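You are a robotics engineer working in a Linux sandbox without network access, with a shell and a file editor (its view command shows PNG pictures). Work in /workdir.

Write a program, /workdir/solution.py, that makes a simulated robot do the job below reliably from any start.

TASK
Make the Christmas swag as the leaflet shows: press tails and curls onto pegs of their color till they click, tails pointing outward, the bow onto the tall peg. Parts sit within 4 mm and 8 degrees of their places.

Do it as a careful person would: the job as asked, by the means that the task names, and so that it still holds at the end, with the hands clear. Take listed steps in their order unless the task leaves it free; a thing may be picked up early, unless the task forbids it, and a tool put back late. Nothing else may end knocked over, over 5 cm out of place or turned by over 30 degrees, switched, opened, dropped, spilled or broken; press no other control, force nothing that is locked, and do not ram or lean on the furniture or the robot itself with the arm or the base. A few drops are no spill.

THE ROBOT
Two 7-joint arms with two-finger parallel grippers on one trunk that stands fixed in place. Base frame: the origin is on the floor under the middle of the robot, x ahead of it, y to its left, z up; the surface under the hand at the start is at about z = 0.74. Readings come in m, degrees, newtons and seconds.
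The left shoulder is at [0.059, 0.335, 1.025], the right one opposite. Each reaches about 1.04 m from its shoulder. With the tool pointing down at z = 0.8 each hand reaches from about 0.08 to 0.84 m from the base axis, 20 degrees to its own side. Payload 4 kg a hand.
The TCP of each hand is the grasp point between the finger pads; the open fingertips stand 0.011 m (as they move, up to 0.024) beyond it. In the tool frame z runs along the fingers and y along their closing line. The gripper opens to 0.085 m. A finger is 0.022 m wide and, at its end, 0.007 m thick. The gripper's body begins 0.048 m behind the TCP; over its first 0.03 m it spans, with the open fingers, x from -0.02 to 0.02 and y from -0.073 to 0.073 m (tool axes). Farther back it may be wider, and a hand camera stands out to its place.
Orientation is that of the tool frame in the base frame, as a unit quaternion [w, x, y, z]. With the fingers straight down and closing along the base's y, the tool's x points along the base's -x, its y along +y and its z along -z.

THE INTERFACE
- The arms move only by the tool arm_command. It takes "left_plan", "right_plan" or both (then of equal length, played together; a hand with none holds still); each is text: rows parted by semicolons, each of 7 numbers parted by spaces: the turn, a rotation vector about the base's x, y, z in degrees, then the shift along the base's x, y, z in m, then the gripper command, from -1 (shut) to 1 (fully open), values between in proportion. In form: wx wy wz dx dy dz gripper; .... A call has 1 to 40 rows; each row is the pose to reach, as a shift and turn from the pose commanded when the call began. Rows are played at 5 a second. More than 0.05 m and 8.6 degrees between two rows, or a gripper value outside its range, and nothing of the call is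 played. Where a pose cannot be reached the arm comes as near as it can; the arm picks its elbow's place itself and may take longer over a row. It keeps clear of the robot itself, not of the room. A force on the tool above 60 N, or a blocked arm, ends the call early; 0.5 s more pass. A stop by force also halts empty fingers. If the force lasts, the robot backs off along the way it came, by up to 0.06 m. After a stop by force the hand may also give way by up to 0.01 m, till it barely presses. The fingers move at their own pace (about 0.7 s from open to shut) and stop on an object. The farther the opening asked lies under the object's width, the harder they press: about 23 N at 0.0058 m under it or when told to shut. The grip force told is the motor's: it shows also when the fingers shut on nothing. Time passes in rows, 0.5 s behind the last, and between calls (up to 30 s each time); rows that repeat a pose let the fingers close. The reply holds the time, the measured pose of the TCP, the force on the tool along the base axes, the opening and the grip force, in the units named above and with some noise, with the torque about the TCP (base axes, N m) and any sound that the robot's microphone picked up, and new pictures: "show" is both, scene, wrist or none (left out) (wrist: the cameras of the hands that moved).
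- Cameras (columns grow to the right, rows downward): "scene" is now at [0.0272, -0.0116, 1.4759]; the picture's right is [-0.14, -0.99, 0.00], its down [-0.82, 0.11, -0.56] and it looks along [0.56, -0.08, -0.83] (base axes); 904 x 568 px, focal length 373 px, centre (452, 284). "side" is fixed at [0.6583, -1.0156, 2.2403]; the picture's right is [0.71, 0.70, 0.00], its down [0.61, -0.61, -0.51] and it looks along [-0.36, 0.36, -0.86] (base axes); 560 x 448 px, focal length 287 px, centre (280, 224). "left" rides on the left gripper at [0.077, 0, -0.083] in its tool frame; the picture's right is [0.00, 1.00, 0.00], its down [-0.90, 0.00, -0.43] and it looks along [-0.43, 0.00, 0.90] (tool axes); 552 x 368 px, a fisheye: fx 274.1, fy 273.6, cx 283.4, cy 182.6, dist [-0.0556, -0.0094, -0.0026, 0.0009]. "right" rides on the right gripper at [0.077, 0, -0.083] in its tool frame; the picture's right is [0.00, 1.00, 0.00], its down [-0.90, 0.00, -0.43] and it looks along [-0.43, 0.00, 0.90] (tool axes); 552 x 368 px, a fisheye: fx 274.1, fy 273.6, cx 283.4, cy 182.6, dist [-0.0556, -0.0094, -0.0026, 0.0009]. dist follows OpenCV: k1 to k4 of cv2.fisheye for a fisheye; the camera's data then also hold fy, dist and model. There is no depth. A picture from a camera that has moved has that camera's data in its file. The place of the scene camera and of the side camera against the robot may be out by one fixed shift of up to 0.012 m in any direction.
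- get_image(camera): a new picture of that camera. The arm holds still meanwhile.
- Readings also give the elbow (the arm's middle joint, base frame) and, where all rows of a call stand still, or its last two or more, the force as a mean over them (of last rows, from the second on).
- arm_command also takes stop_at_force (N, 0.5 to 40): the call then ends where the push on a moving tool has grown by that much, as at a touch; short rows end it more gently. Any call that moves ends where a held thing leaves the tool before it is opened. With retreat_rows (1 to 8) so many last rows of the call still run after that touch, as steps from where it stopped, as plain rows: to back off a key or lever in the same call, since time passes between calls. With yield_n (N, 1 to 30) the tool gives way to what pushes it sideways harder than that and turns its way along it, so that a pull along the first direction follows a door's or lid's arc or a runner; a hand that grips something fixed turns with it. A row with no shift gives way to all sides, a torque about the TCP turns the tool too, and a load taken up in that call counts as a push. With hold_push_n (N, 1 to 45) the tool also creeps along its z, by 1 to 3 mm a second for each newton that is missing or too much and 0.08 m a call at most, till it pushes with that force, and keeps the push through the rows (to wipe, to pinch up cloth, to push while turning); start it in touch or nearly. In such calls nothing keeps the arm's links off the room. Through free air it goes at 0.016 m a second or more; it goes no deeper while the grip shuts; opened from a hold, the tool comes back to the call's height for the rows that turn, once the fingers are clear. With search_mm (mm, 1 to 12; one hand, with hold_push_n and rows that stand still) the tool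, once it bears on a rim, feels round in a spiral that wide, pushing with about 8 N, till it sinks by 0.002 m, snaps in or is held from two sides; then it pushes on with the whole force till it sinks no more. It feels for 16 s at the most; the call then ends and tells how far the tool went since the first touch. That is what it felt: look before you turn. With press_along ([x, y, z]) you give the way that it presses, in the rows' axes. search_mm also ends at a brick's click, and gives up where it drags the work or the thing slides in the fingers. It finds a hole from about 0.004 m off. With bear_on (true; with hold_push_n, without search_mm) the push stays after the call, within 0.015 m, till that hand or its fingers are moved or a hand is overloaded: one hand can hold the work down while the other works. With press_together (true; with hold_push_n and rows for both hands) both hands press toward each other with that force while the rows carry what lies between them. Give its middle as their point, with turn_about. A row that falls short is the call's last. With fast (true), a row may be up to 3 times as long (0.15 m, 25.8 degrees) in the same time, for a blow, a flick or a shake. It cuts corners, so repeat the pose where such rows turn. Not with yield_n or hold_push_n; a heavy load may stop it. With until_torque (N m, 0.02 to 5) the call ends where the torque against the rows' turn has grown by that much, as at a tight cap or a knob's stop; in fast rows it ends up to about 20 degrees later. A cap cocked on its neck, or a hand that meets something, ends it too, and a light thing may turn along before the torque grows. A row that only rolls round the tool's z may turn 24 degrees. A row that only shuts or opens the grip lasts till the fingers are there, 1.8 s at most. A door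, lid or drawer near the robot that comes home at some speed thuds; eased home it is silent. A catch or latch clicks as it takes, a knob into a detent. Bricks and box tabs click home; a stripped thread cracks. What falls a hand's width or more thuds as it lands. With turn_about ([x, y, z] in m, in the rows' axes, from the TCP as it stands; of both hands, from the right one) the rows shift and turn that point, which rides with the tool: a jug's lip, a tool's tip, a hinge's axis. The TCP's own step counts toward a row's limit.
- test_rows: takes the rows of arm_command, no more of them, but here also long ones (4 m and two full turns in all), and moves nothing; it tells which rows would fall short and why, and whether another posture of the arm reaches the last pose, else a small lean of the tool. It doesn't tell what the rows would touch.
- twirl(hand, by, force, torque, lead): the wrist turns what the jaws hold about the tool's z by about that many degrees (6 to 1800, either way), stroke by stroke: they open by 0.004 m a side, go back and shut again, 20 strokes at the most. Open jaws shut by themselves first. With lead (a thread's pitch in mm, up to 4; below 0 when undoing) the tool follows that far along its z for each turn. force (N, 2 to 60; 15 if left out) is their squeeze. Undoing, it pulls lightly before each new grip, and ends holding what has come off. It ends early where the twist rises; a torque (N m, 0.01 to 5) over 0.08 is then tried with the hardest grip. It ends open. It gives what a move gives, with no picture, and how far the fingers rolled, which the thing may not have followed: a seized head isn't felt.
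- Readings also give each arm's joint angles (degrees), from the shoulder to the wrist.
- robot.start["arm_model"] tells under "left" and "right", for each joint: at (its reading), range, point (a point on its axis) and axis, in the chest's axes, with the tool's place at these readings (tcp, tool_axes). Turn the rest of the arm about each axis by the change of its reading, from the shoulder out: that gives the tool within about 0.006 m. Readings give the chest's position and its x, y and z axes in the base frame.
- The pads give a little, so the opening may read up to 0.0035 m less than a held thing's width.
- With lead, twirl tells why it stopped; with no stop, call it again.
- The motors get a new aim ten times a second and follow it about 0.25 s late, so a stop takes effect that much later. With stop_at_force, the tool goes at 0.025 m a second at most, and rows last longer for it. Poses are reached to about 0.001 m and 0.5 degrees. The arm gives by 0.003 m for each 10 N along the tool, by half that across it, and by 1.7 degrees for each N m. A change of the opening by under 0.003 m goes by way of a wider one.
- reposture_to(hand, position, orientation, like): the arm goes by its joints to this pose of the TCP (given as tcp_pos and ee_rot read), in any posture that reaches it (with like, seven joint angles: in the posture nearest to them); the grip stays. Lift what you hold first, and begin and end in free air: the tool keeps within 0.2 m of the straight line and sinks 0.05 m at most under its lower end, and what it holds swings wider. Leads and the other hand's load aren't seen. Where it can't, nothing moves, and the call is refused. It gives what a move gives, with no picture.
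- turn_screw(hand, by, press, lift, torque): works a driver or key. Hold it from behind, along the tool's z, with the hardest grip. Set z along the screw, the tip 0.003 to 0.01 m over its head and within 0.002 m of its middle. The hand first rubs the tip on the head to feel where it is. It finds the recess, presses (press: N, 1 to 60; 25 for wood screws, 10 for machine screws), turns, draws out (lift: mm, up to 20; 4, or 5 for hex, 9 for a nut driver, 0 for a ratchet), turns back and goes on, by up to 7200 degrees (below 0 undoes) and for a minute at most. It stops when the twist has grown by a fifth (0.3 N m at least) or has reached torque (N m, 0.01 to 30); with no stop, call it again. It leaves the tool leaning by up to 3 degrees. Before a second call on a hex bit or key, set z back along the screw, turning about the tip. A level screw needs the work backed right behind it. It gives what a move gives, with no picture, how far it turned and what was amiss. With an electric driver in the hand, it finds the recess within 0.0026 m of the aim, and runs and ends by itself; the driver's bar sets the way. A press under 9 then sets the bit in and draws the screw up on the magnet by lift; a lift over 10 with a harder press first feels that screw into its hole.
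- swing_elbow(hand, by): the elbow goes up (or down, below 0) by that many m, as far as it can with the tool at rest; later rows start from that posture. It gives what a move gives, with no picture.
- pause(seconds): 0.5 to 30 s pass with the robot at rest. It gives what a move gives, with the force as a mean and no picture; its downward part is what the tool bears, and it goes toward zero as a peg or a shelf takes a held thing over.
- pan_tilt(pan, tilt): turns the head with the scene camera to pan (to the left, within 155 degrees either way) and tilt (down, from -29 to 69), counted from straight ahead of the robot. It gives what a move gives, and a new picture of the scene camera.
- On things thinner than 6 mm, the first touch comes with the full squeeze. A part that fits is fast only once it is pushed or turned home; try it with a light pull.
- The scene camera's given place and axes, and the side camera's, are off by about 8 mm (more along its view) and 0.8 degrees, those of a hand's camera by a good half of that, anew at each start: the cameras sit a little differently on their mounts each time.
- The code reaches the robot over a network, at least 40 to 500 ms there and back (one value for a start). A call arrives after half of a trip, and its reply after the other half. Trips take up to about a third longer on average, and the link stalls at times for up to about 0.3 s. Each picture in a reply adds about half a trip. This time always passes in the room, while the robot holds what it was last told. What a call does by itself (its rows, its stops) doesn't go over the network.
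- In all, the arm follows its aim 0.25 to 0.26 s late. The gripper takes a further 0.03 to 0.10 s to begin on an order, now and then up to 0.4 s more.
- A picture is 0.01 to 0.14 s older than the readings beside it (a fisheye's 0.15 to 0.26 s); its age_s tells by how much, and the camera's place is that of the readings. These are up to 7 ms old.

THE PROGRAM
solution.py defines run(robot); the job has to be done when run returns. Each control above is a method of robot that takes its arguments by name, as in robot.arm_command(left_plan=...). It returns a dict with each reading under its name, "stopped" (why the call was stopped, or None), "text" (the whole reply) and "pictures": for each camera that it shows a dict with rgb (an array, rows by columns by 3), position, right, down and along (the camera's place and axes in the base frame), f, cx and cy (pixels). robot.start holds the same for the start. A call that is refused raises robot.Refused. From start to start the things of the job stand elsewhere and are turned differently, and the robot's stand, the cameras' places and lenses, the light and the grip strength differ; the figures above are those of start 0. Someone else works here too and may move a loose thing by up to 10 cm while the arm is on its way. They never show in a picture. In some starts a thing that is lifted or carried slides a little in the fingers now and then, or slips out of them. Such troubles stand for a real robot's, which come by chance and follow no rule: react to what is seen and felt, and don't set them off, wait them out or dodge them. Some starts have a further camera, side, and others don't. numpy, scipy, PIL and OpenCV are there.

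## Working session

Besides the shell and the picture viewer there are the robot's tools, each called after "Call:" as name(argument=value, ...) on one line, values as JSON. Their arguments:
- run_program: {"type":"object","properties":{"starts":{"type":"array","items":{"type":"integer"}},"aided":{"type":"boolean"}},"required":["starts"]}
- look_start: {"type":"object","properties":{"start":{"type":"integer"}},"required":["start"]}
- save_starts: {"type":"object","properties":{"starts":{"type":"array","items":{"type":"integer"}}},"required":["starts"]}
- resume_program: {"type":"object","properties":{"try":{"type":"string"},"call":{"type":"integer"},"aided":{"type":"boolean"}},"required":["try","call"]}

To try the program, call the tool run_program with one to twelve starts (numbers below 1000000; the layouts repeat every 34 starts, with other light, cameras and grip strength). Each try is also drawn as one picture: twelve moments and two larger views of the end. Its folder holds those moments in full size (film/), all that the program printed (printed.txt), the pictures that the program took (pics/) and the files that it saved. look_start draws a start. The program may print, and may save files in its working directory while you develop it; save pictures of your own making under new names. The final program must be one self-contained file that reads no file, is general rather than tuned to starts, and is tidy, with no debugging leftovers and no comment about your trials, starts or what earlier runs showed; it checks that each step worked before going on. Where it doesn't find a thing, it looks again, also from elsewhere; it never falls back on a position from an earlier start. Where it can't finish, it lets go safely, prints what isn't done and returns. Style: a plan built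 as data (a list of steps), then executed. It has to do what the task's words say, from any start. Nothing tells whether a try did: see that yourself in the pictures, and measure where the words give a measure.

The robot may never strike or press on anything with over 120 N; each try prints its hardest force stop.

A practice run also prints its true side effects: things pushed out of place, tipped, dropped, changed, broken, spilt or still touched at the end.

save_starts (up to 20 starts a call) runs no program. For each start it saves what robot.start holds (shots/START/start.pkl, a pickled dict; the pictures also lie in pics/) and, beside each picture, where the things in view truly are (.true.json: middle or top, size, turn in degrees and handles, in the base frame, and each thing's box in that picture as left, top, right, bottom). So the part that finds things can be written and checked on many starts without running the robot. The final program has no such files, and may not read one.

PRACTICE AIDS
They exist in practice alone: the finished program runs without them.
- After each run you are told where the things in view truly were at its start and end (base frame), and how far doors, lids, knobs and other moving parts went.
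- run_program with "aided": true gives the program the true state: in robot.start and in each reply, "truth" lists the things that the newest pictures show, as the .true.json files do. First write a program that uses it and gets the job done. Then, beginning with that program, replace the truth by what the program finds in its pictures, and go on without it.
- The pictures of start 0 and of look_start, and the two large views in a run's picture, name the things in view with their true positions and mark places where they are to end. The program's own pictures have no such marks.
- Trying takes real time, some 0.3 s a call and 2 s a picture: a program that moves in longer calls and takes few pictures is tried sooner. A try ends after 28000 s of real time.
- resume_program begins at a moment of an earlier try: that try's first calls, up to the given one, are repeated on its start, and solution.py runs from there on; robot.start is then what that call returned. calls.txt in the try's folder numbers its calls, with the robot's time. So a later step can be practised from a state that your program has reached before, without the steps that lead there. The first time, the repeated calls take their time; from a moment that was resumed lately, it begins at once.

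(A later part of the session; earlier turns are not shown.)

```bash
cd /workdir && wc -l src/*.py && cat src/p5_job.py
```

```text
   179 src/dev.py
    20 src/head.py
   173 src/p0_maps.py
   265 src/p1_shapes.py
   365 src/p2_vision.py
   213 src/p3_arms.py
   641 src/p4_world.py
   551 src/p5_job.py
  2407 total
# ---------------------------------------------------------------- the job

# The looks from which a hand's camera is calibrated: place along the frame, twist of the hand, slant.
CALIBRATION_LOOKS = [(0.11, 120, 0), (-0.11, 120, 0), (0, 180, 35), (0, 240, 0), (0, 300, 35)]
# More than any one part weighs, in N.
HEAVIEST = 0.6
# Where a part is tried until it clicks: offsets from where its peg was seen, turning with the hand's yaw.
PECKS = [carry(turn(z=bearing), (radius, 0, 0)) for radius, bearings in (
    (0, [0]), (0.0025, [0, -60, 60, -120, 120, 180]), (0.0044, [-30, 30, -90, 90, -150, 150])) for bearing in bearings]


class Job:
    def __init__(self, robot):
        self.robot = robot
        self.left, self.right = self.arms = Arm(robot, "left"), Arm(robot, "right")
        self.scene, self.active, self.head_error = None, self.left, np.eye(4)
        self.trouble, self.fumbles = None, 0

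    # Moving and looking.

    def other(self, arm):
        return self.right if arm is self.left else self.left

    def move(self, arm, stance):
        """Take a hand to a stance by a free route. An arm that is in a fix starts anew from its easy posture."""
        terrain = self.scene.terrain()
        route = find_route(arm, stance, terrain)
        if route is None or not arm.roam(route, wary=True):
            self.rise(arm)
            arm.unwind()
            route = find_route(arm, stance, terrain)
            if route is None:
                raise Setback(f"no free way for the {arm.name} hand")
            arm.roam(route)

    def park(self, arm):
        if np.linalg.norm(arm.stance[:3] - arm.park[:3]) > 0.02:
            self.move(arm, arm.park)

    def travel(self, arm, stance):
        """Take a hand to a stance; the other arm makes room first."""
        self.park(self.other(arm))
        self.active = arm
        self.move(arm, arm.in_range(stance)[0])

    def hover(self, arm, pose):
        self.travel(arm, lifted(stances_of(pose), load_of(arm), self.scene.level()))

    def rise(self, arm):
        arm.follow(line_through([arm.stance, *lifted(arm.stance, load_of(arm), self.scene.level())], 0.025))

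    def picture(self, arm):
        return arm.picture().mounted(arm.mount, self.scene.table)

    def look_at(self, arm, point, radius, near=None, **options):
        near = self.twisted(arm, point, 180) if near is None else near
        self.travel(arm, find_viewpoint(arm, np.array(point), radius, self.scene.terrain(), near, **options))
        return self.picture(arm)

    def twisted(self, arm, point, twist):
        """The upright stance over a point with the hand twisted by so much."""
        stance = np.array([*point[:2], CARRY_Z, 0, 0, 0])
        stance[3] = arm.side * (twist - arm.twists(stance)[0])
        return stance

    # Getting to know the scene.

    def unwind(self, arm):
        arm.fingers(WIDEST)
        arm.unwind()

    def overview(self, pan):
        view = View(self.robot.pan_tilt(pan=pan, tilt=55)["pictures"]["scene"])
        view.given = self.head_error @ view.given
        return view.mounted(np.eye(4), self.scene.table if self.scene else np.array([[0.3, -0.5], [0.8, 0.5]]))

    def find_scene(self):
        for pan in (0, 15, -15):
            view = self.overview(pan)
            table = find_table([view], (0.05, 0.45), (-0.95, -0.45))
            view.mounted(np.eye(4), table)
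            (leaflet, leaflet_score), (frame, frame_score) = find_leaflet(view, table), find_frame(view, (), table)
            if min(leaflet_score, frame_score) > 0.5:
                self.scene = Scene(table, leaflet, frame)
                return
        raise Setback("the frame and the leaflet are not to be seen")

    def calibrate(self, arm):
        """Find how the hand's camera sits on its mount, from the pegs as several looks show them."""
        scene, views = self.scene, []
        for along, twist, slant in CALIBRATION_LOOKS:
            point = carry(scene.frame, (along, 0, DISC_Z))
            views.append(self.look_at(arm, point, 0.07, self.twisted(arm, point, twist), slant=slant))
        for first in (True, False):
            sights = []
            for view in views:
                if first:
                    scene.frame = settle((), scene.frame, [view], (0.008, 0.004))[0]
                sights += [(view, (peg.x, peg.y, DISC_Z), view.project(place + (0, 0, DISC_Z)))
                           for peg, place in scene.pegs_in(view).items() if place is not None]
            if len(sights) < 20:
                raise Setback("too few pegs in sight")
            arm.mount, scene.frame, error = fit_mount(sights, scene.frame)
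            for view in views:
                view.mounted(arm.mount, scene.table)
        if error > 0.7:
            raise Setback("the looks at the frame disagree")
        scene.learn_frame(views)

    def measure_table(self):
        """Place the table's edges exactly, with the right hand's camera."""
        scene, (front, right) = self.scene, self.scene.table[0]
        view = self.look_at(self.right, (front + 0.1, right + 0.12, TABLE_Z), 0.12, height=0.36)
        scene.table = find_table([view], (front - 0.04, front + 0.04), (right - 0.06, right + 0.06))
        scene.observe(view)

    def correct_head(self):
        """The head's camera misplaces the leaflet, and all else, as it did the frame."""
        scene = self.scene
        if apart(scene.frame, scene.first_frame) < 0.05:
            self.head_error = scene.frame @ np.linalg.inv(scene.first_frame)
            scene.leaflet = self.head_error @ scene.leaflet

    def measure_leaflet(self):
        scene = self.scene
        view = self.look_at(self.right, carry(scene.leaflet, (0.03, 0, 0.06)), 0.1, height=0.33, slant=40, bearing=180)
        pose, score, _ = settle("leaflet", scene.leaflet, [view], (0.012, 0.008, 0.004), margin=0.0)
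        if score > 0.5:
            scene.leaflet = pose

    # Keeping track of the frame and the loose parts.

    def check_frame(self, arm, view, focus=None):
        """Follow the frame in a picture. True if it is there, False if not, None if the picture cannot tell."""
        scene, before = self.scene, self.scene.frame
        view = view.without([carry(view.tool, arm.hold.bulk)]) if arm.hold else view
        found = scene.follow_frame(view, focus)
        if found is False:
            scene.frame = settle(scene.filled, before, [view], (0.012, 0.008, 0.004))[0]
            found = bool(scene.follow_frame(view, focus))
            scene.frame = scene.frame if found else before
        return found

    def seek_frame(self):
        """Find the frame anew with the head's camera, in case it has been moved."""
        scene = self.scene
        self.park(self.active)
        frame, score = find_frame(self.overview(0), scene.filled, scene.table)
        if score > 0.4 and max(apart(frame @ shift(x), scene.frame @ shift(x)) for x in (-0.2, 0.2)) > 0.025:
            scene.frame = frame
            scene.loose = [part for part in scene.loose if not any(part.overlaps(other) for other in scene.seated())]

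    def sight_peg(self, arm, peg):
        """Go and look at a free peg, and seek the frame if the peg is not where it was."""
        scene, before, near = self.scene, self.scene.seat(peg), arm.stance
        for slant in (0, 15, 25):
            view = self.look_at(arm, carry(scene.frame, (peg.x, peg.y, DISC_Z)), 0.02, near, slant=slant)
            if self.check_frame(arm, view, peg):
                if apart(before, scene.seat(peg)) > 0.015:
                    raise Setback("the frame has been moved")
                return
            self.seek_frame()
        scene.doubts.append(before[:3, 3])
        raise Setback(f"the {peg.colour} peg is not to be seen")

    def digest(self, arm, view):
        if self.check_frame(arm, view) is False:
            self.seek_frame()
        self.scene.observe(view)

    def identify(self, arm, names, point):
        """Look at a place from above and from three sides to find which part lies there, and how."""
        views = [self.look_at(arm, point, 0.07, height=0.27)]
        self.check_frame(arm, views[0])
        views += [self.look_at(arm, point, 0.07, arm.stance, slant=22, bearing=bearing) for bearing in (60, 180, 300)]
        return self.scene.identify(names, point, views)

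    def arm_for(self, point):
        return self.active if point[1] * self.active.side > -0.1 else self.other(self.active)

    def search(self, point, height, oddity):
        """Look down on a place, and more closely at what is odder there than given, while parts are missing."""
        scene, arm = self.scene, self.arm_for(point)
        view = self.look_at(arm, (*point[:2], TABLE_Z), 0.12, height=height)
        self.digest(arm, view)
        for place in scene.oddities(view, oddity)[:2]:
            if scene.shortage():
                scene.admit(self.identify(arm, list(scene.shortage()), place))

    def take_stock(self):
        """Look at the places in doubt, and then over the table until all parts still needed are known."""
        scene = self.scene
        for place in scene.doubts[-3:]:
            self.search(place, 0.34, 0.1)
        for columns, height, oddity in ((6, 0.34, np.inf), (7, 0.27, 0.14)):
            points = list(grid(np.linspace(*scene.table[:, 0] + (0.13, -0.13), 3),
                               np.linspace(*scene.table[:, 1] + (0.12, -0.12), columns)))
            point = self.active.tool[:2, 3]
            while points and scene.shortage():
                ways = [np.linalg.norm(other - point) + 0.3 * (self.arm_for(other) is not self.active)
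                        for other in points]
                point = points.pop(np.argmin(ways))
                self.search(point, height, oddity)
        scene.doubts.clear()

    def examine(self, part, transfer):
        """Look at a part afresh, with the hand that will probably fetch it. Returns it as now seen, or None."""
        scene, arm, kind = self.scene, transfer.arm or self.arm_for(part.middle), part.kind
        near = arm.in_range(stances_of(part.pose @ transfer.grip.pose))[0] if transfer.arm else None
        view = self.look_at(arm, part.middle, kind.radius, near, height=max(0.24, 4 * kind.radius))
        count, doubt = len(scene.named(part.name)), len(scene.doubts)
        scene.lose(part)
        self.digest(arm, view)
        seen = scene.successor(part)
        upright = seen and scene.stands_free(seen)
        if not (upright and seen.score > kind.plain) and (seen or len(scene.named(part.name)) < count):
            scene.loose = [other for other in scene.loose if other is not seen]
            closer = self.identify(arm, [part.name], (seen or part).middle)
            scene.admit(closer if not upright or closer and tilt(closer.pose) > 6 else seen)
            seen = scene.successor(seen or part)
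        if seen:
            del scene.doubts[doubt]
            if scene.stands_free(seen):
                scene.refine(seen, view)
        return seen

    # Choosing what to do.

    def picks(self, part, terrain):
        return [Access(arm, part.kind.grips, part.pose, terrain, True, 0.5 * (arm is not self.active))
                for arm in self.arms]

    def seats(self, peg):
        """The ways in which the arms can hold a part as it sits on the peg."""
        kind, terrain = self.scene.part_on(peg).kind, self.scene.terrain(peg)
        return [Access(arm, kind.grips, self.scene.seat(peg) @ turn(z=angle), terrain)
                for arm in self.arms for angle in kind.turns]

    def stopover(self, part, terrain, spots, rest, onward):
        """The best transfer of a part to lie in this rest at one of the spots. Onward prices the way on from there."""
        kind, picks, best = part.kind, self.picks(part, terrain), NO_TRANSFER
        usable = [pick.arm for pick in picks if np.isfinite(pick.check().costs).any()]
        tilts = kind.rightings if tilt(part.pose) - tilt(rest) > 60 else (0,)
        releases = {angle: laid(kind, turn(y=angle) @ rest) for angle in tilts}
        for place in [spot @ turn(z=angle) for spot in spots for angle in range(0, 360, 45)]:
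            first = best_transfer(picks, [Access(arm, kind.grips, place @ pose, terrain, surcharge=4 + angle / 12)
                                          for arm in usable for angle, pose in releases.items()])
            if first.cost < best.cost:
                total = first.cost + onward(Part(part.name, place @ releases[0]))
                best = first._replace(cost=total) if total < best.cost else best
            if best.cost < 9:
                break
        return best

    def choose(self, part, peg):
        """The next transfer of a part, and whether it leads to the peg.

        A part that cannot go there at once is put upright on a free spot; one that cannot be put upright
        from where it lies is first laid somewhere better.
        """
        scene, kind, fits = self.scene, part.kind, part.name == PART_FOR[peg.colour]
        terrain, seats = scene.terrain(part), self.seats(peg if fits else scene.peg_for(part))
        spots = scene.free_spots(kind, terrain if scene.stands_free(part) else scene.terrain())

        def to_peg(part):
            return best_transfer(self.picks(part, terrain), seats)

        def upright(part, spots):
            return self.stopover(part, terrain, spots, kind.rests[0], lambda there: min(to_peg(there).cost, 12))

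        ready = fits and scene.stands_free(part) and part not in scene.blockers(peg)
        best = direct = to_peg(part) if ready else NO_TRANSFER
        if best.cost > 8:
            best = min(best, upright(part, spots), key=cost_of)
        for rest in rests_of(kind, part.pose)[1:] if best.cost > 28 else ():
            best = min(best, self.stopover(part, terrain, spots[:8], rest,
                                           lambda there: upright(there, [shift(*there.middle[:2], TABLE_Z)]).cost),
                       key=cost_of)
        return best, best is direct

    def next_part(self, peg):
        """The part to handle next for this peg, with its likely transfer: what is in the way, else the easiest."""
        scene, name = self.scene, PART_FOR[peg.colour]
        if scene.doubts or not scene.named(name):
            self.take_stock()
        if scene.blockers(peg):
            return max(scene.blockers(peg), key=lambda part: part.middle[2]), NO_TRANSFER
        if not scene.named(name):
            raise Setback(f"no {name} is to be found")
        seats = self.seats(peg)
        if not best_transfer(seats, seats).arm:
            raise Setback("there is no room for the hand at the peg")
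        options = [(part, best_transfer(self.picks(part, scene.terrain(part)), seats) if tilt(part.pose) < 20
                    else NO_TRANSFER) for part in scene.named(name)]
        return min(options, key=lambda option: option[1].cost)

    # Handling a part.

    def pick_up(self, part, transfer):
        scene, arm, grip = self.scene, transfer.arm, transfer.grip
        arm.asked, goal, free = grip.width + grip.spread, part.pose @ grip.pose, scene.stands_free(part)
        arm.spoilt = np.vstack([arm.spoilt, arm.in_range(stances_of(goal))])
        self.hover(arm, goal)
        arm.straight(shift(z=0.04) @ goal)
        pose, score, share = settle(part.name, part.pose, [scene.backed(self.picture(arm))], (0.002,))
        if share > 0.5 and (score < 0.25 or free and (score < 0.4 or apart(pose, part.pose) > 0.007)):
            raise Setback(f"the {part.name} has been moved")
        self.fumbles += 1
        if not arm.straight(goal, 0.005, touch=6) and arm.tool[2, 3] > goal[2, 3] + 0.009:
            raise Setback(f"the fingers met something by the {part.name}")
        arm.fingers(0)
        if not -0.004 - grip.taper < arm.opening - grip.width < 0.004 + grip.taper / 4:
            raise Setback(f"the fingers did not close on the {part.name} as they should")
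        view = self.picture(arm)
        scene.loose.remove(part)
        arm.hold = Hold(part.name, np.linalg.inv(view.tool) @ part.pose, arm.opening)
        arm.hold.learn(view)
        arm.straight(shift(z=0.02) @ arm.tool, 0.01)
        if not free and arm.weight() > HEAVIEST:
            arm.straight(view.tool, 0.004, touch=4)
            scene.doubts.append(part.middle)
            self.let_go(arm)
            raise Setback(f"something else came along with the {part.name}")
        arm.spoilt, self.fumbles = arm.spoilt[:-1], 0

    def place_aside(self, arm):
        """Where and how to set down the held part: upright if may be, else at rest, else as near upright as it gets."""
        hold, terrain = arm.hold, self.scene.terrain()
        kind, grip = KINDS[hold.name], Grip(np.linalg.inv(hold.pose), hold.width, 0, 0)
        rests = rests_of(kind, arm.tool @ hold.pose) + tipped(kind.rightings[1:], [0])
        swung = [arm.tool @ turn(y=angle) @ hold.pose for angle in range(-60, 61, 20)]
        attitudes = ([(tilt(rest) / 12, rest) for rest in rests]
                     + [(12 + tilt(pose) / 6, shift(*-pose[:3, 3]) @ pose) for pose in swung])
        releases = [(cost, laid(kind, attitude)) for cost, attitude in attitudes]
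        goals = [Access(arm, [grip], spot @ turn(z=angle) @ release, terrain,
                        surcharge=cost + 3 * apart(spot, arm.tool))
                 for spot in self.scene.free_spots(kind, terrain) for angle in range(0, 360, 45)
                 for cost, release in releases]
        return min((goal.check().cheapest() for goal in goals), key=cost_of).goal

    def any_grip(self, part, *gone):
        """The best of all grips on a part that the fingers may find room for, were the other parts named gone."""
        terrain = self.scene.terrain(part, *gone)
        return min((Access(arm, part.kind.grips + part.kind.rescues, part.pose, terrain, picking=True)
                    .check(daring=True).cheapest() for arm in self.arms), key=cost_of)

    def rescue(self, part):
        """Lift a part out of a tight place and put it aside; if loose parts hem it in, the nearest of them instead."""
        transfer, near = self.any_grip(part), self.scene.neighbours(part)
        if near and max(self.any_grip(part, *near).cost, self.any_grip(near[0]).cost) + 6 < transfer.cost:
            self.scene.doubts.append(part.pose[:3, 3])
            part = self.examine(near[0], NO_TRANSFER)
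            if not part:
                return
            transfer = self.any_grip(part)
        if transfer.cost > 80:
            raise Setback(f"no way to fetch the {part.name}")
        self.pick_up(part, transfer)
        self.set_down(transfer.arm, self.place_aside(transfer.arm))

    def make_room(self):
        """If the leaflet stands where a tail has to go, draw the frame a little away from it by one of its pins."""
        scene, pin = self.scene, next(peg for peg in PEGS if peg.colour == "tan")
        if not scene.crowding(0.004):
            return
        self.sight_peg(self.active, pin)
        slide, terrain = shift(-min(scene.crowding(0.008), 0.033)), scene.terrain(pin)
        place = shift(*scene.seat(pin)[:3, 3])
        _, arm, grip, _ = best_transfer(*([Access(arm, PIN_GRIPS, pose, terrain, True) for arm in self.arms]
                                          for pose in (place, slide @ place)))
        if not arm:
            raise Setback("no way to grip the frame")
        arm.asked = grip.width + grip.spread
        self.hover(arm, place @ grip.pose)
        arm.straight(shift(z=0.03) @ place @ grip.pose)
        if not arm.straight(place @ grip.pose, 0.005, touch=6):
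            raise Setback("the fingers met something by the frame's pin")
        arm.fingers(0)
        arm.straight(slide @ arm.tool, 0.004)
        scene.frame = slide @ scene.frame
        arm.fingers(grip.width + grip.spread)
        arm.straight(shift(z=0.035) @ arm.tool, 0.01)
        self.check_frame(arm, self.look_at(arm, scene.seat(pin)[:3, 3], 0.07, arm.stance))

    def let_go(self, arm):
        hold, arm.hold = arm.hold, None
        arm.fingers(hold.width + RELEASE)
        arm.straight(shift(z=0.035) @ arm.tool, 0.01)

    def set_down(self, arm, goal):
        hold = arm.hold
        self.hover(arm, goal @ np.linalg.inv(hold.pose))
        hold.follow(self.picture(arm))
        goal = goal @ np.linalg.inv(hold.pose)
        if not arm.straight(shift(z=0.025) @ goal, 0.005, touch=5):
            self.scene.doubts.append(goal[:3, 3])
            raise Setback(f"the {hold.name} met something above the table")
        arm.straight(shift(z=-0.012) @ goal, 0.002, touch=2.5)
        self.scene.loose.append(Part(hold.name, arm.tool @ hold.pose))
        self.let_go(arm)

    def push_home(self, arm):
        """With the part's socket on the pin: undo any turn that it has taken in the fingers, and press."""
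        hold, meant = arm.hold, arm.hold.pose
        hold.follow(self.picture(arm))
        twist = heading(np.linalg.inv(hold.pose) @ meant)
        if abs(twist) > 2:
            arm.straight(arm.tool @ hold.pose @ turn(z=twist) @ np.linalg.inv(hold.pose))
        for push in (5, 15):
            if not arm.clicked:
                arm.straight(shift(z=-0.009) @ arm.tool, 0.002, touch=push)

    def press_on(self, arm, peg, seat):
        """Press the held part onto the peg, feeling round for the pin, until it clicks."""
        scene, hold = self.scene, arm.hold
        place, gripped = np.linalg.inv(scene.frame) @ seat, hold.pose

        def goal():
            return scene.frame @ place @ np.linalg.inv(hold.pose)

        def look():
            view = self.picture(arm)
            if not hold.follow(view) or angle_between(hold.pose[:3, 2], gripped[:3, 2]) > 18:
                raise Setback(f"the {hold.name} sits badly in the fingers")
            return self.check_frame(arm, view, peg)

        self.hover(arm, goal())
        found = look()
        # The bow hides the frame from the hand's camera, so it goes where the frame was seen last.
        if found is False or found is None and KINDS[hold.name] is not BOW:
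            self.sight_peg(arm, peg)
            self.hover(arm, goal())
        if not arm.straight(shift(z=PIN_LENGTH + 0.02) @ goal(), 0.005, touch=5):
            scene.doubts.append(seat[:3, 3])
            raise Setback(f"the {hold.name} met something above its peg")
        arm.clicked = False
        try:
            for peck in PECKS:
                look()
                aim = shift(*carry(turn(z=arm.stance[3]), arm.bias + peck)) @ goal()
                arm.straight(shift(z=PIN_LENGTH + 0.005) @ aim, 0.005, touch=6)
                arm.straight(shift(z=0.4 * PIN_LENGTH) @ aim, 0.002, touch=5)
                if not arm.clicked and arm.tool[2, 3] < aim[2, 3] + 0.65 * PIN_LENGTH:
                    self.push_home(arm)
                if arm.clicked:
                    arm.bias = arm.bias + 0.3 * peck
                    return
                arm.straight(shift(z=max(0.0, aim[2, 3] + PIN_LENGTH - arm.tool[2, 3]) + 0.006) @ arm.tool, 0.006)
        finally:
            if arm.clicked:
                scene.fill(peg)
                if arm.hold:
                    self.let_go(arm)
        scene.doubts.append(seat[:3, 3])
        raise Setback(f"the {hold.name} did not click")

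    def mount(self, peg):
        """Handle one part after another until one has clicked onto the peg."""
        scene = self.scene
        for _ in range(10):
            if peg in scene.filled:
                return
            part = self.examine(*self.next_part(peg))
            if scene.doubts:
                self.take_stock()
            if part not in (scene.blockers(peg) or scene.loose):
                continue
            transfer, direct = self.choose(part, peg) if self.fumbles < 2 else (NO_TRANSFER, False)
            if not transfer.arm:
                self.rescue(part)
                continue
            self.pick_up(part, transfer)
            if direct:
                self.press_on(transfer.arm, peg, transfer.goal)
            else:
                self.set_down(transfer.arm, transfer.goal)
        if peg not in scene.filled:
            raise Setback("no part comes to a place from which it can be mounted")

    def regroup(self):
        """After a setback: get the hand out from between the parts, and put down what it holds."""
        arm = self.active
        if arm.hold is None and arm.asked == 0:
            self.scene.doubts.append(arm.tool[:3, 3])
            arm.fingers(arm.opening + 0.012)
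        try:
            self.rise(arm)
        except Setback:
            arm.unwind()
        if arm.hold:
            self.set_down(arm, self.place_aside(arm))

    def check_holds(self):
        if any(arm.popped for arm in self.arms):
            raise Setback("a part was heard to pop off its peg")

    def withdraw(self):
        if self.scene:
            self.park(self.active)

    def carry_out(self, step):
        """Try a step until it works, a few times at most. Returns what was wrong in the end, or None."""
        for _ in range(step.tries):
            try:
                if self.trouble and self.scene:
                    self.regroup()
                self.trouble = None
                step.action(*step.arguments)
                break
            except (Setback, self.robot.Refused, ValueError, LookupError, cv2.error) as setback:
                self.trouble = str(setback)
                print(f"{step.what}: {self.trouble}")
        return self.trouble


Step = namedtuple("Step", "what action arguments tries vital")
MOST_FAILURES = 2


def plan_for(job):
    """The steps of the job; the parts go on in the leaflet's order."""
    return [
        *[Step(f"raise the {arm.name} hand", job.unwind, (arm,), 2, True) for arm in job.arms],
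        Step("find the table, the leaflet and the frame", job.find_scene, (), 2, True),
        *[Step(f"calibrate the {arm.name} camera", job.calibrate, (arm,), 3, True) for arm in job.arms],
        Step("correct the head's camera", job.correct_head, (), 1, False),
        Step("measure the leaflet", job.measure_leaflet, (), 2, False),
        Step("measure the table", job.measure_table, (), 2, False),
        Step("find the parts", job.take_stock, (), 3, False),
        Step("make room between the frame and the leaflet", job.make_room, (), 2, False),
        *[Step(f"press a {PART_FOR[peg.colour]} onto the {peg.colour} peg at {peg.x:+.3f}, {peg.y:+.3f}",
               job.mount, (peg,), 14, False) for peg in PEGS],
        Step("make sure that the parts have stayed on", job.check_holds, (), 1, False),
        Step("clear the hands", job.withdraw, (), 4, False),
    ]


def run(robot):
    job = Job(robot)
    *steps, last = plan_for(job)
    undone = []
    while steps and len(undone) < MOST_FAILURES and not any(step.vital for step, _ in undone):
        step = steps.pop(0)
        if job.carry_out(step):
            undone.append((step, job.trouble))
    undone += [(step, "not tried") for step in steps]
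    if job.carry_out(last):
        undone.append((last, job.trouble))
    for step, trouble in undone:
        print(f"Not done: {step.what} ({trouble})")
    print("The swag is not finished." if undone else "All parts clicked onto their pegs.")
```

```bash
cd /workdir && cat src/p3_arms.py && cat src/head.py
```

```text
# ---------------------------------------------------------------- the arms

DOWN = turn(y=180)
UPPER_ARM, FOREARM, WRIST, LINK_RADIUS = 0.421, 0.314, 0.31, 0.06
WIDEST = 0.085
PARKED_JOINTS = [0, 15, 0, 60, 0, 55, 0]


class Setback(Exception):
    """Something did not go as planned; the text says what."""


def poses_of(stances):
    """A stance is x, y, z, yaw, lean and roll. At zero angles the fingers point down."""
    stances = np.atleast_2d(stances)
    poses = np.tile(np.eye(4), (len(stances), 1, 1))
    poses[:, :3, :3] = Rotation.from_euler("ZYX", stances[:, 3:], degrees=True).as_matrix()
    poses[:, :3, 3] = stances[:, :3]
    return poses @ DOWN


def stances_of(poses):
    poses = np.reshape(poses, (-1, 4, 4)) @ DOWN
    angles = (np.arctan2(poses[:, 1, 0], poses[:, 0, 0]), np.arcsin(np.clip(-poses[:, 2, 0], -1, 1)),
              np.arctan2(poses[:, 2, 1], poses[:, 2, 2]))
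    return np.c_[poses[:, :3, 3], np.degrees(angles).T]


def line_through(stances, stride=0.04, swing=7.0):
    """Evenly spaced stances from the first one, which is left out, through all the others."""
    pieces = []
    for start, end in zip(stances, stances[1:]):
        count = max(np.linalg.norm((end - start)[:3]) / stride, np.linalg.norm((end - start)[3:]) / swing, 1)
        pieces.append(np.linspace(start, end, int(np.ceil(count)) + 1)[1:])
    return np.concatenate(pieces)


class Arm:
    """One arm: where it is, what it can reach and how it is moved."""

    def __init__(self, robot, name):
        self.robot, self.name = robot, name
        self.side = 1 if name == "left" else -1
        self.shoulder = np.add(robot.start["chest position"], robot.start["arm_model"][name]["point"][1])
        self.read(robot.start)
        self.camera = np.linalg.inv(self.tool) @ View(robot.start["pictures"][name]).given
        self.mount = np.eye(4)
        self.asked, self.hold, self.clicked, self.popped = self.opening, None, False, False
        self.park = np.array([0.7, self.side * 0.38, 1.3, self.side * 180, 50, 0])
        self.spoilt, self.bias = np.empty((0, 6)), np.array([0.0006, 0, 0])

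    def read(self, reply, yaw=None):
        """Take in a reply. The hand's yaw is counted nearest to yaw, else as the last joint suggests."""
        w, x, y, z = reply[self.name + "_ee_rot"]
        self.tool = shift(*reply[self.name + "_tcp_pos"])
        self.tool[:3, :3] = Rotation.from_quat([x, y, z, w]).as_matrix()
        self.opening, self.joints = reply[self.name + "_grip_width"], reply[self.name + "_joint angles"]
        self.elbow = np.array(reply[self.name + "_elbow"])
        self.aim, self.stance = self.tool, stances_of(self.tool)[0]
        if yaw is None:
            yaw = self.stance[3] + self.side * (180 - self.joints[6] - self.twists(self.stance)[0])
        self.stance[3] = yaw + wrapped(self.stance[3] - yaw)

    # What the arm can do.

    def wrists(self, stances):
        poses = poses_of(stances)
        return poses[:, :3, 3] - WRIST * poses[:, :3, 2] - self.shoulder

    def twists(self, stances):
        """How far the hand is turned against the arm; 180 degrees is the middle of its range."""
        wrists = self.wrists(stances)
        return self.side * (np.atleast_2d(stances)[:, 3] - np.degrees(np.arctan2(wrists[:, 1], wrists[:, 0])))

    def in_range(self, stances):
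        """The same stances with their yaw counted within the wrist's range."""
        stances = np.array(stances, float, ndmin=2)
        stances[:, 3] += self.side * 360 * np.ceil((5 - self.twists(stances)) / 360)
        return stances

    def elbows(self, stances, swivel):
        """The elbow from the shoulder, when it is swung outward from its highest place by swivel degrees."""
        wrists = self.wrists(stances)
        reach = np.linalg.norm(wrists, axis=1, keepdims=True)
        along = wrists / reach
        outward = unit(self.side * np.cross([0, 0, 1], along))
        near = (UPPER_ARM ** 2 - FOREARM ** 2 + reach ** 2) / (2 * reach)
        swivel = np.radians(swivel).reshape(-1, 1)
        across = self.side * np.cross(along, outward) * np.cos(swivel) + outward * np.sin(swivel)
        return along * near + across * np.sqrt(np.maximum(UPPER_ARM ** 2 - near ** 2, 0))

    def widest_elbows(self, stances):
        """The arm swings its elbow outward as the hand twists toward the low end of its range."""
        return self.shoulder + self.elbows(stances, np.interp(self.twists(stances), [20, 240], [50, 5]))

    def strain(self, stances, wall):
        """A cost for each stance, infinite where the arm cannot take it or its elbow might meet the wall.

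        The elbow has to stay ahead of the shoulder: an upper arm that passes the upright winds up the shoulder.
        Likewise a hand that stands in line with the forearm, or above that line, tends to wind up the wrist.
        """
        wrists, twists, lean = self.wrists(stances), self.twists(stances), np.atleast_2d(stances)[:, 4]
        reach = np.linalg.norm(wrists, axis=1)
        elbows = self.elbows(stances, 0)
        fingers = poses_of(stances)[:, :3, 2]
        bend = angle_between(wrists - elbows, fingers)
        droop = (np.cross(unit(wrists - elbows), fingers) * unit(np.cross([0, 0, 1], wrists))).sum(1)
        ahead = (elbows[:, :2] * unit(wrists[:, :2])).sum(1)
        across = np.linalg.norm((wrists + (0, 2 * self.shoulder[1], 0))[:, :2], axis=1)
        cost = (np.interp(twists, [0, 40, 100, 260, 320, 365], [6, 1, 0, 0, 0.5, 5])
                + np.interp(reach, [0.25, 0.29, 0.7, 0.727], [1.5, 0, 0, 1])
                + np.interp(ahead, [0.05, 0.11], [1.5, 0])
                + np.interp(droop, [-0.6, 0, 0.35], [3, 2, 0])
                + np.interp(lean, [-60, -20, 0, 20, 60], [8, 1.2, 0, 0.6, 4]))
        possible = ((reach > 0.252) & (reach < 0.727) & (bend < 110) & (ahead > 0.05) & (across > 0.26)
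                    & (abs(twists - 183) < 182) & (abs(lean) < 66)
                    & (self.widest_elbows(stances)[:, 1] < wall - LINK_RADIUS - 0.015))
        return np.where(possible, cost, np.inf)

    @property
    def wound_up(self):
        """Whether the joints have left the posture that all this reckons with."""
        return abs(self.joints[4]) > 95 or self.joints[1] < -5 or abs(self.joints[6]) > 165

    # Moving it.

    def play(self, stances, **options):
        """Play stances as the rows of one call. True if they ran to their end, False at a touch."""
        poses, gripper = poses_of(stances), min(2 * self.asked / WIDEST - 1, 1)
        turns = Rotation.from_matrix(poses[:, :3, :3] @ self.aim[:3, :3].T).as_rotvec(degrees=True)
        rows = np.c_[turns, poses[:, :3, 3] - self.aim[:3, 3], np.full(len(poses), gripper)]
        plan = "; ".join(" ".join(f"{value:.5f}" for value in row) for row in rows)
        self.reply = self.robot.arm_command(**{self.name + "_plan": plan}, **options)
        self.read(self.reply, (stances[0][3] + stances[-1][3]) / 2)
        heard, stopped = str(self.reply.get("heard")), self.reply["stopped"]
        self.clicked |= "snap" in heard
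        self.popped |= "pop" in heard
        if self.hold and ("left the tool" in str(stopped) or self.opening < 0.5 * self.hold.width):
            lost, self.hold = self.hold, None
            raise Setback(f"the {lost.name} slipped out of the fingers")
        if stopped and "as much as was asked" not in stopped:
            raise Setback(stopped)
        short = re.search(r"out of reach\D*(\d+)", self.reply["text"])
        if short and not stopped:
            self.aim = poses[min(int(short[1]), len(poses)) - 1]
            raise Setback(f"the {self.name} arm fell short")
        return not stopped

    def follow(self, stances):
        for first in range(0, len(stances), 12):
            self.play(stances[first:first + 12])
        return True

    def roam(self, stances, wary=False):
        """Follow a long way with an eye on the elbow. If wary, leave off and return False once the arm has wound up."""
        for first in range(0, len(stances), 10):
            if wary and self.wound_up:
                return False
            if self.side > 0 and self.elbow[1] > self.widest_elbows(self.stance)[0, 1] + 0.02:
                self.raise_elbow()
            self.play(stances[first:first + 10])
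        return True

    def straight(self, pose, stride=0.02, touch=None):
        """Go straight to a pose near by; with touch, only until the push has grown by that many N."""
        goal = stances_of(pose)[0]
        goal[3] = self.stance[3] + wrapped(goal[3] - self.stance[3])
        stances = line_through([self.stance, goal], stride)
        if touch is None:
            return self.follow(stances)
        return all(self.play(stances[first:first + 36], stop_at_force=touch) for first in range(0, len(stances), 36))

    def fingers(self, opening):
        self.asked = min(opening, WIDEST)
        self.play([self.stance] * 4)

    def weight(self):
        self.play([self.stance] * 8)
        return -self.reply[self.name + "_mean force"][2]

    def hidden(self):
        return [box_points(box, 0.01) for box in hand_boxes(self.opening)]

    def outlook(self):
        """The hand's camera in tool axes, with the hand and its load masked."""
        view = View(self.robot.start["pictures"][self.name])
        view.pose = self.camera @ self.mount
        return view.without(self.hidden() + ([self.hold.bulk] if self.hold else []))

    def picture(self):
        self.play([self.stance] * 2, show="wrist")
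        view = View(self.reply["pictures"][self.name])
        view.tool = view.given @ np.linalg.inv(self.camera)
        view.hidden = [carry(view.tool, points) for points in self.hidden()]
        return view

    def raise_elbow(self):
        with suppress(self.robot.Refused):
            self.read(self.robot.swing_elbow(hand=self.name, by=0.15), self.stance[3])

    def unwind(self):
        """Go by the joints to the easy posture in which the arm waits, high over its side of the table."""
        pose = poses_of(self.park)[0]
        x, y, z, w = Rotation.from_matrix(pose[:3, :3]).as_quat().tolist()
        for attempt, place in enumerate([(0.5, 0.25, 1.08), (0.5, 0.1, 1.1), (0.6, 0.3, 1.15)]):
            yaw = self.side * 180 if attempt else self.stance[3]
            with suppress(Setback):
                self.roam(line_through([self.stance, np.r_[np.multiply(place, (1, self.side, 1)), yaw, 0, 0]]))
            with suppress(self.robot.Refused):
                return self.read(self.robot.reposture_to(hand=self.name, position=pose[:3, 3].tolist(),
                                                         orientation=[w, x, y, z], like=PARKED_JOINTS))
            self.raise_elbow()
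        raise Setback(f"the {self.name} arm does not find its easy posture")
"""Makes the Christmas swag: presses the tails, the curls and the bow onto the frame's pegs in the leaflet's order.

The things are found by matching coloured models of them to the pictures. Each part is looked at closely, gripped so
that the arm can also hold it as it is to sit, and pressed onto its peg until it clicks. A part that cannot be taken
there at once, or has fallen, is first put upright on a free spot. The steps are listed in plan_for, at the end.
"""
import copy
import re
from collections import Counter, namedtuple
from contextlib import suppress
from dataclasses import dataclass
from functools import lru_cache, partial

import cv2
import numpy as np
from scipy import fft, ndimage
from scipy.optimize import least_squares
from scipy.spatial import cKDTree
from scipy.spatial.transform import Rotation
```

```bash
cd /workdir && sed -n 1,330p src/p4_world.py
```

```text
# ---------------------------------------------------------------- parts and ways to grip them

# A grip's pose is that of the tool in the part's axes. The fingers come at it opened by spread more than its width;
# where the part tapers, they may close by so much less than that width.
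Grip = namedtuple("Grip", "pose width spread cost taper", defaults=[0.0])
Kind = namedtuple("Kind", [
    "bulk", "middle", "radius",
    "size",      # how high it may stand when it has fallen
    "turns",     # the turns about its axis with which it may sit on a peg
    "least",     # the lowest score at which it counts as seen
    "plain",     # the score from which a single close look tells how it lies
    "grips",
    "rescues",   # further grips, just good enough to lift it out of a tight place
    "rests",     # the attitudes in which it lies on a bare table, upright first
    "tumbles",   # attitudes in which it may lean on other things
    "rightings"  # tilts from which it falls upright when it is let go
])


def toward(z, yaw, lean, back, aside=0.0):
    """The tool, pointing at this height on a part's axis, with the TCP back from there and aside along its x."""
    return shift(z=z) @ turn(z=yaw) @ turn(y=lean) @ shift(aside, 0, back) @ DOWN


def end_to_end(length, back, spread, bearings):
    """Grips from the side that close along a part's axis."""
    return [Grip(toward(length / 2, yaw, 90, back) @ turn(z=roll), length, spread, 4.0)
            for yaw in bearings for roll in (90, -90)]


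def socket_grip(lean, yaw, spread, skew=0, raised=0.0, ahead=0.0):
    """Across a tail's socket from above, with the pads just short of the ribbon.

    A yaw of 180 puts the hand's camera on the ribbon's side, from where it sees the tail slide.
    Pads that close farther ahead, on the root of the ribbon, wedge the tail along till they reach the socket.
    """
    pose = shift(ahead + 0.003) @ toward(0.028, skew, lean, raised + 0.005 + 0.00026 * max(0, -lean), -0.011)
    cost = (180 - yaw) / 45 + np.interp(lean, [-40, -20, -10, 0, 40], [8, 1, 0, 0, 1]) + abs(skew) / 8
    return Grip(pose @ turn(z=yaw), 0.016, spread, cost + 200 * (raised + ahead))


def tail_grips():
    """Across the socket's tube: from above, or from behind and below."""
    above = [socket_grip(lean, yaw, 0.024) for lean in range(-40, 41, 10) for yaw in (0, 180)]
    below = [Grip(toward(0.012, 0, lean, 0.0145) @ turn(z=yaw), 0.016, 0.024, 1.0)
             for lean in (*range(-210, -120, 15), *range(-120, -89, 5)) for yaw in (0, 180)]
    return above + below


def tail_rescues():
    ways = grid(range(-60, 46, 15), (0, 180))
    narrow = [socket_grip(*way, 0.01, skew, raised)
              for way in ways for skew in range(-30, 31, 15) for raised in (0, 0.007, 0.014)]
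    wedging = [socket_grip(*way, 2 * ahead + 0.02, raised=raised, ahead=ahead)
               for way in ways for ahead in (0.015, 0.024) for raised in (0, 0.007)]
    below = [Grip(toward(0.012, yaw, lean, back) @ turn(z=roll), 0.016, 0.01, 1 + 100 * back)
             for yaw in range(-60, 61, 30) for lean in range(-210, -74, 15) for back in (0.0145, 0.02)
             for roll in (0, 180)]
    return narrow + wedging + below + end_to_end(0.034, 0.0145, 0.014, range(45, 316, 15))


def curl_grips():
    """Round the rolls: at their top, or at their middle from the side. Between other curls, with the fingertips."""
    full = [Grip(toward(np.interp(abs(lean), [0, 45, 75], [0.072, 0.06, 0.052]), yaw, lean,
                        np.interp(abs(lean), [15, 75], [0, 0.006])), 0.052, 0.014, abs(wrapped(yaw, 90)) / 150)
            for lean in range(-120, 121, 15) for yaw in range(0, 360, 15)]
    return full + [Grip(toward(0.083, yaw, 0, 0), 0.052, 0.014, 1.5) for yaw in range(0, 360, 15)]


def curl_rescues():
    return [Grip(toward(z, yaw, lean, back), 0.052, 0.008, 1 + 100 * back, taper=0.016)
            for z in (0.026, 0.04, 0.055, 0.07) for back in (0.008, 0.016)
            for yaw in range(0, 360, 15) for lean in range(-165, 181, 15)
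            if 0.016 < z + (back - 0.015) * np.cos(np.radians(lean)) < 0.074 and (abs(lean) > 45 or z > 0.06)
            and (abs(lean) < 135 or z < 0.03)] + end_to_end(0.078, 0.016, 0.007, range(0, 360, 15))


def bow_grips(leans, spread):
    """By the topmost loop, along it or across it."""
    return [Grip(toward(0.083, yaw, lean, 0.015 + 0.00015 * abs(lean)), 0.022 if yaw % 180 else 0.030, spread,
                 0.5 if yaw % 180 else 0.0) for lean in leans for yaw in range(0, 360, 90)]


def tipped(tilts, sides):
    return [turn(y=angle) @ turn(z=side) for angle in tilts for side in sides]


TAIL = Kind(TAIL_BULK, (0.043, 0, 0.02), 0.062, 0.1, (0,), 0.6, 0.8, tail_grips(), tail_rescues(),
            [np.eye(4), turn(y=169)], tipped((40, 90, 135), range(0, 360, 45)), (0, 40, 50, 58))
CURL = Kind(CURL_BULK, (0, 0, 0.045), 0.03, 0.08, (0, 90, 180, 270), 0.55, 0.75, curl_grips(), curl_rescues(),
            [np.eye(4), turn(y=90)], tipped((30, 60, 90, 120, 150, 180), (0, 45, 135)), (0,))
BOW = Kind(BOW_BULK, (0, 0, 0.05), 0.077, 0.125, (0,), 0.55, 0.82, bow_grips(range(-40, 41, 10), 0.022),
           bow_grips(range(-60, 61, 10), 0.012), [np.eye(4)], tipped((25, 50, 85, 120), range(0, 360, 45)), (0,))
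KINDS = {"dotted tail": TAIL, "striped tail": TAIL, "jute curl": CURL, "red curl": CURL, "bow": BOW}
PIN_GRIPS = [Grip(toward(0.027, yaw, 0, 0), 0.005, 0.015, 0.0) for yaw in (-90, 90)]


def laid(kind, attitude):
    """The pose in which a part, turned so, touches the level of the origin and has its middle above it."""
    return shift(*-carry(attitude, kind.middle)[:2], -carry(attitude, kind.bulk)[:, 2].min()) @ attitude


def rests_of(kind, pose):
    """The attitudes in which a part at this pose can be laid down; a curl may lie on any of its sides."""
    spin = turn(z=np.degrees(np.arctan2(pose[2, 1], -pose[2, 0])) if kind is CURL else 0)
    return kind.rests[:1] + [rest @ spin for rest in kind.rests[1:]]


@dataclass(eq=False)
class Part:
    """A loose part; slant and score belong to the picture that gave its pose."""
    name: str
    pose: np.ndarray
    slant: float = 90.0
    score: float = 0.0

    @property
    def kind(self):
        return KINDS[self.name]

    @property
    def middle(self):
        return carry(self.pose, self.kind.middle)

    @property
    def bulk(self):
        return carry(self.pose, self.kind.bulk)

    @property
    def sure(self):
        return self.score > self.kind.least + 0.15

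    def overlaps(self, other):
        return np.linalg.norm((self.middle - other.middle)[:2]) < 0.6 * (self.kind.radius + other.kind.radius)

    def coincides(self, other):
        return np.linalg.norm(self.middle - other.middle) < 0.025


@dataclass
class Hold:
    """A part in the fingers: its pose in tool axes and how it looked when it was gripped."""
    name: str
    pose: np.ndarray
    width: float
    imprint: list = None

    @property
    def bulk(self):
        return carry(self.pose, KINDS[self.name].bulk[::7])

    def learn(self, view):
        """Take the first look at the part in the fingers, whose pads have centred and aligned its axis.

        Where the part's look says too little about how it sits, later pictures are compared with this one.
        """
        axis = self.pose[:3, 2]
        if abs(axis[1]) < 0.7:
            self.pose = turn(*np.degrees(np.cross(axis, unit(axis * (1, 0, 1))))) @ self.pose
            self.pose[1, 3] = 0
        kind, pose = KINDS[self.name], view.tool @ self.pose
        if kind is BOW or kind is TAIL and self.pose[0, 0] > 0.5 and self.pose[2, 2] < -0.5:
            self.follow(view)
        else:
            self.imprint = [Template(self.name, pose, view, blur, margin=0.0).as_seen(pose) for blur in (0.003, 0.0009)]

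    def template(self, view, pose, blur):
        if not self.imprint:
            return Template(self.name, view.tool @ pose, view, blur, margin=0.0)
        template = self.imprint[blur < 0.003]
        template.view = view
        return template

    def refined(self, view, pose, blurs):
        """The pose near this one that fits the view best, with its score."""
        for blur in blurs:
            template, slid = self.template(view, pose, blur), in_fingers(pose)
            pose = slid(align([template], lambda values: view.tool @ slid(values), [1, 1, 0.3, 0.3]))
        return pose, template.scores(view.tool @ pose[None])[0][0]

    def follow(self, view):
        """Find how the part sits in the fingers by now. False if it cannot be made out."""
        turned = np.array([self.pose @ turn(z=angle) for angle in range(-30, 31, 2)])
        scores = self.template(view, self.pose, 0.0009).scores(view.tool @ turned)[0]
        pose, score = max(self.refined(view, self.pose, (0.004, 0.002, 0.0009)),
                          self.refined(view, turned[scores.argmax()], (0.0009,)), key=lambda fit: fit[1])
        if score > max(0.45, scores[len(turned) // 2] + 0.02):
            self.pose = pose
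        return max(score, scores[len(turned) // 2]) > 0.45


@lru_cache(None)
def hand_bulk(opening, closing=False):
    """The hand as points in tool axes; if it is closing, with the space between its pads."""
    boxes = hand_boxes(opening)
    gap = [(*boxes[0][:2], -opening / 2, opening / 2, *boxes[0][4:])] if closing else []
    return np.concatenate([box_points(box, 0.005) for box in boxes + gap]
                          + [box_points(box, 0.011) for box in WRIST_BOXES])


class Terrain:
    """The height of all that stands on or by the table, widened by each of a few margins. Hands travel above level."""
    CELL, CORNER, SHAPE = 0.002, np.array([-0.1, -1.1]), np.array([650, 1100])
    MARGINS = np.array([0.002, 0.004, 0.008, 0.014, 0.024])

    def __init__(self, points, table, level=CARRY_Z):
        self.level = level
        self.heights = np.full(self.SHAPE, TABLE_Z, np.float32)
        np.maximum.at(self.heights.ravel(), self.cells(points), np.float32(points[:, 2]))
        self.wall = table[1, 1] + WALL_GAP
        back, left = np.unravel_index(self.cells(table[1] + WALL_GAP - 0.008), self.SHAPE)
        self.heights[back:], self.heights[:, left:] = 2, 2
        layers = [self.heights]
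        for size in 2 * np.int32(np.round(np.diff(self.MARGINS, prepend=0) / self.CELL)) + 1:
            layers.append(cv2.dilate(layers[-1], cv2.getStructuringElement(cv2.MORPH_ELLIPSE, (size, size))))
        self.widened = [layer.ravel() for layer in layers[1:]]

    def cells(self, points):
        rows, columns = (np.int32((points[..., k] - self.CORNER[k]) / self.CELL).clip(0, self.SHAPE[k] - 1)
                         for k in (0, 1))
        return rows * self.SHAPE[1] + columns

    def under(self, poses, bulk):
        """The cells under the bulk's points at each pose, and the heights of these points."""
        points = (np.float32(poses[:, :3, :3]) @ np.float32(bulk.T) + np.float32(poses[:, :3, 3:])).swapaxes(1, 2)
        return self.cells(points), points[..., 2]

    def intrusion(self, poses, bulk):
        """For each pose, the summed depth of those points of the bulk that lie inside something."""
        cells, heights = self.under(poses, bulk)
        return np.maximum(self.heights.ravel()[cells] - heights, 0).sum(1)

    def room(self, poses, bulk, above=0.004):
        """For each pose, the widest margin that the bulk keeps to all sides while it stays above everything."""
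        cells, heights = self.under(poses, bulk)
        floors = heights - above
        close = np.nonzero(self.widened[-1][cells] >= floors)
        room = np.full(len(poses), self.MARGINS[-1])
        for narrower, layer in zip([*self.MARGINS[-2::-1], 0], self.widened[::-1]):
            room[close[0][layer[cells[close]] >= floors[close]]] = narrower
        return room

    def hides(self, eye, points):
        along = points[:, None] + np.linspace(0.03, 0.7, 30)[:, None] * (eye - points)[:, None]
        return (self.heights.ravel()[self.cells(along)] > along[..., 2] + 0.012).any(1)


# ---------------------------------------------------------------- what is where

def gap_between(points, others):
    """How near two clouds of points come to each other, seen from above."""
    return cKDTree(others[:, :2]).query(points[:, :2])[0].min()


class Scene:
    """The table, the leaflet, the frame with its filled pegs and the loose parts, as last seen.

    Doubts are the places that need another look, since a part went missing or something was felt there.
    """

    def __init__(self, table, leaflet, frame):
        self.table, self.leaflet, self.frame, self.first_frame = table, leaflet, frame, frame
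        self.filled, self.loose, self.doubts, self.bare_frame = (), [], [], look_of((), 0.0025)
        self.finders = [Finder(name, laid(kind, rest)) for name, kind in KINDS.items() for rest in kind.rests]

    def seat(self, peg):
        return self.frame @ seat_of(peg)

    def part_on(self, peg):
        return Part(PART_FOR[peg.colour], self.seat(peg))

    def seated(self):
        return [self.part_on(peg) for peg in self.filled]

    def free_pegs(self):
        return [peg for peg in PEGS if peg not in self.filled]

    def fill(self, peg):
        self.filled += (peg,)
        self.loose = [part for part in self.loose if self.peg_for(part)]

    def lose(self, part):
        self.loose.remove(part)
        self.doubts.append(part.middle)

    def peg_for(self, part):
        return next((peg for peg in self.free_pegs() if PART_FOR[peg.colour] == part.name), None)

    def terrain(self, *without):
        """All obstacles but the given parts and pegs."""
        bulks = [carry(self.leaflet, LEAFLET_BULK), carry(self.frame, FRAME_BULK)]
        bulks += [part.bulk for part in self.loose + self.seated() if part not in without]
        bulks += [carry(self.frame @ shift(peg.x, peg.y), look_of(peg.colour, 0.0013)[:, :3])
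                  for peg in self.free_pegs() if peg not in without]
        return Terrain(np.concatenate(bulks), self.table, self.level())

    def level(self):
        """The height that clears all parts, also a lost one that may have come to lie on top of those on the frame."""
        tops = [part.bulk[:, 2].max() for part in self.loose]
        if self.doubts or self.filled:
            heap = max([TABLE_Z] + [part.bulk[:, 2].max() for part in self.seated()])
            tops += [heap + KINDS[name].size for name in self.shortage()]
        return max([CARRY_Z] + [top + 0.02 for top in tops])

    def on_frame(self, part):
        """Whether the part's lowest points are over the frame."""
        low = part.bulk[part.bulk[:, 2] < part.bulk[:, 2].min() + 0.004]
        return gap_between(low, carry(self.frame, FRAME_BULK[::5])) < 0.003

    def behind_leaflet(self, part):
        depth, across, _ = carry(np.linalg.inv(self.leaflet), part.middle)
        return depth > 0.07 and abs(across) < 0.215

    def stands_free(self, part):
        return (part.sure and tilt(part.pose) < 1 and abs(part.pose[2, 3] - TABLE_Z) < 0.001 and not self.on_frame(part)
                and all(gap_between(part.bulk[::9], other.bulk[::9]) > 0.002 for other in self.seated()))

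    def blockers(self, peg):
        """The loose parts that lie on the frame or leave no room for the peg's part and the fingers."""
        seat = self.part_on(peg)
        return [part for part in self.loose
                if self.on_frame(part) or gap_between(part.bulk[::9], seat.bulk[::9]) < 0.008
                or gap_between(part.bulk[::9], seat.pose[None, :3, 3]) < 0.045]

    def neighbours(self, part):
        """The other loose parts that may be in the way of a hand at this one's foot, the nearest first."""
        gaps = {other: gap_between(other.bulk[::9], part.pose[None, :3, 3]) for other in self.loose}
        return sorted((other for other in gaps if other is not part and gaps[other] < 0.12), key=gaps.get)

    def crowding(self, least):
```

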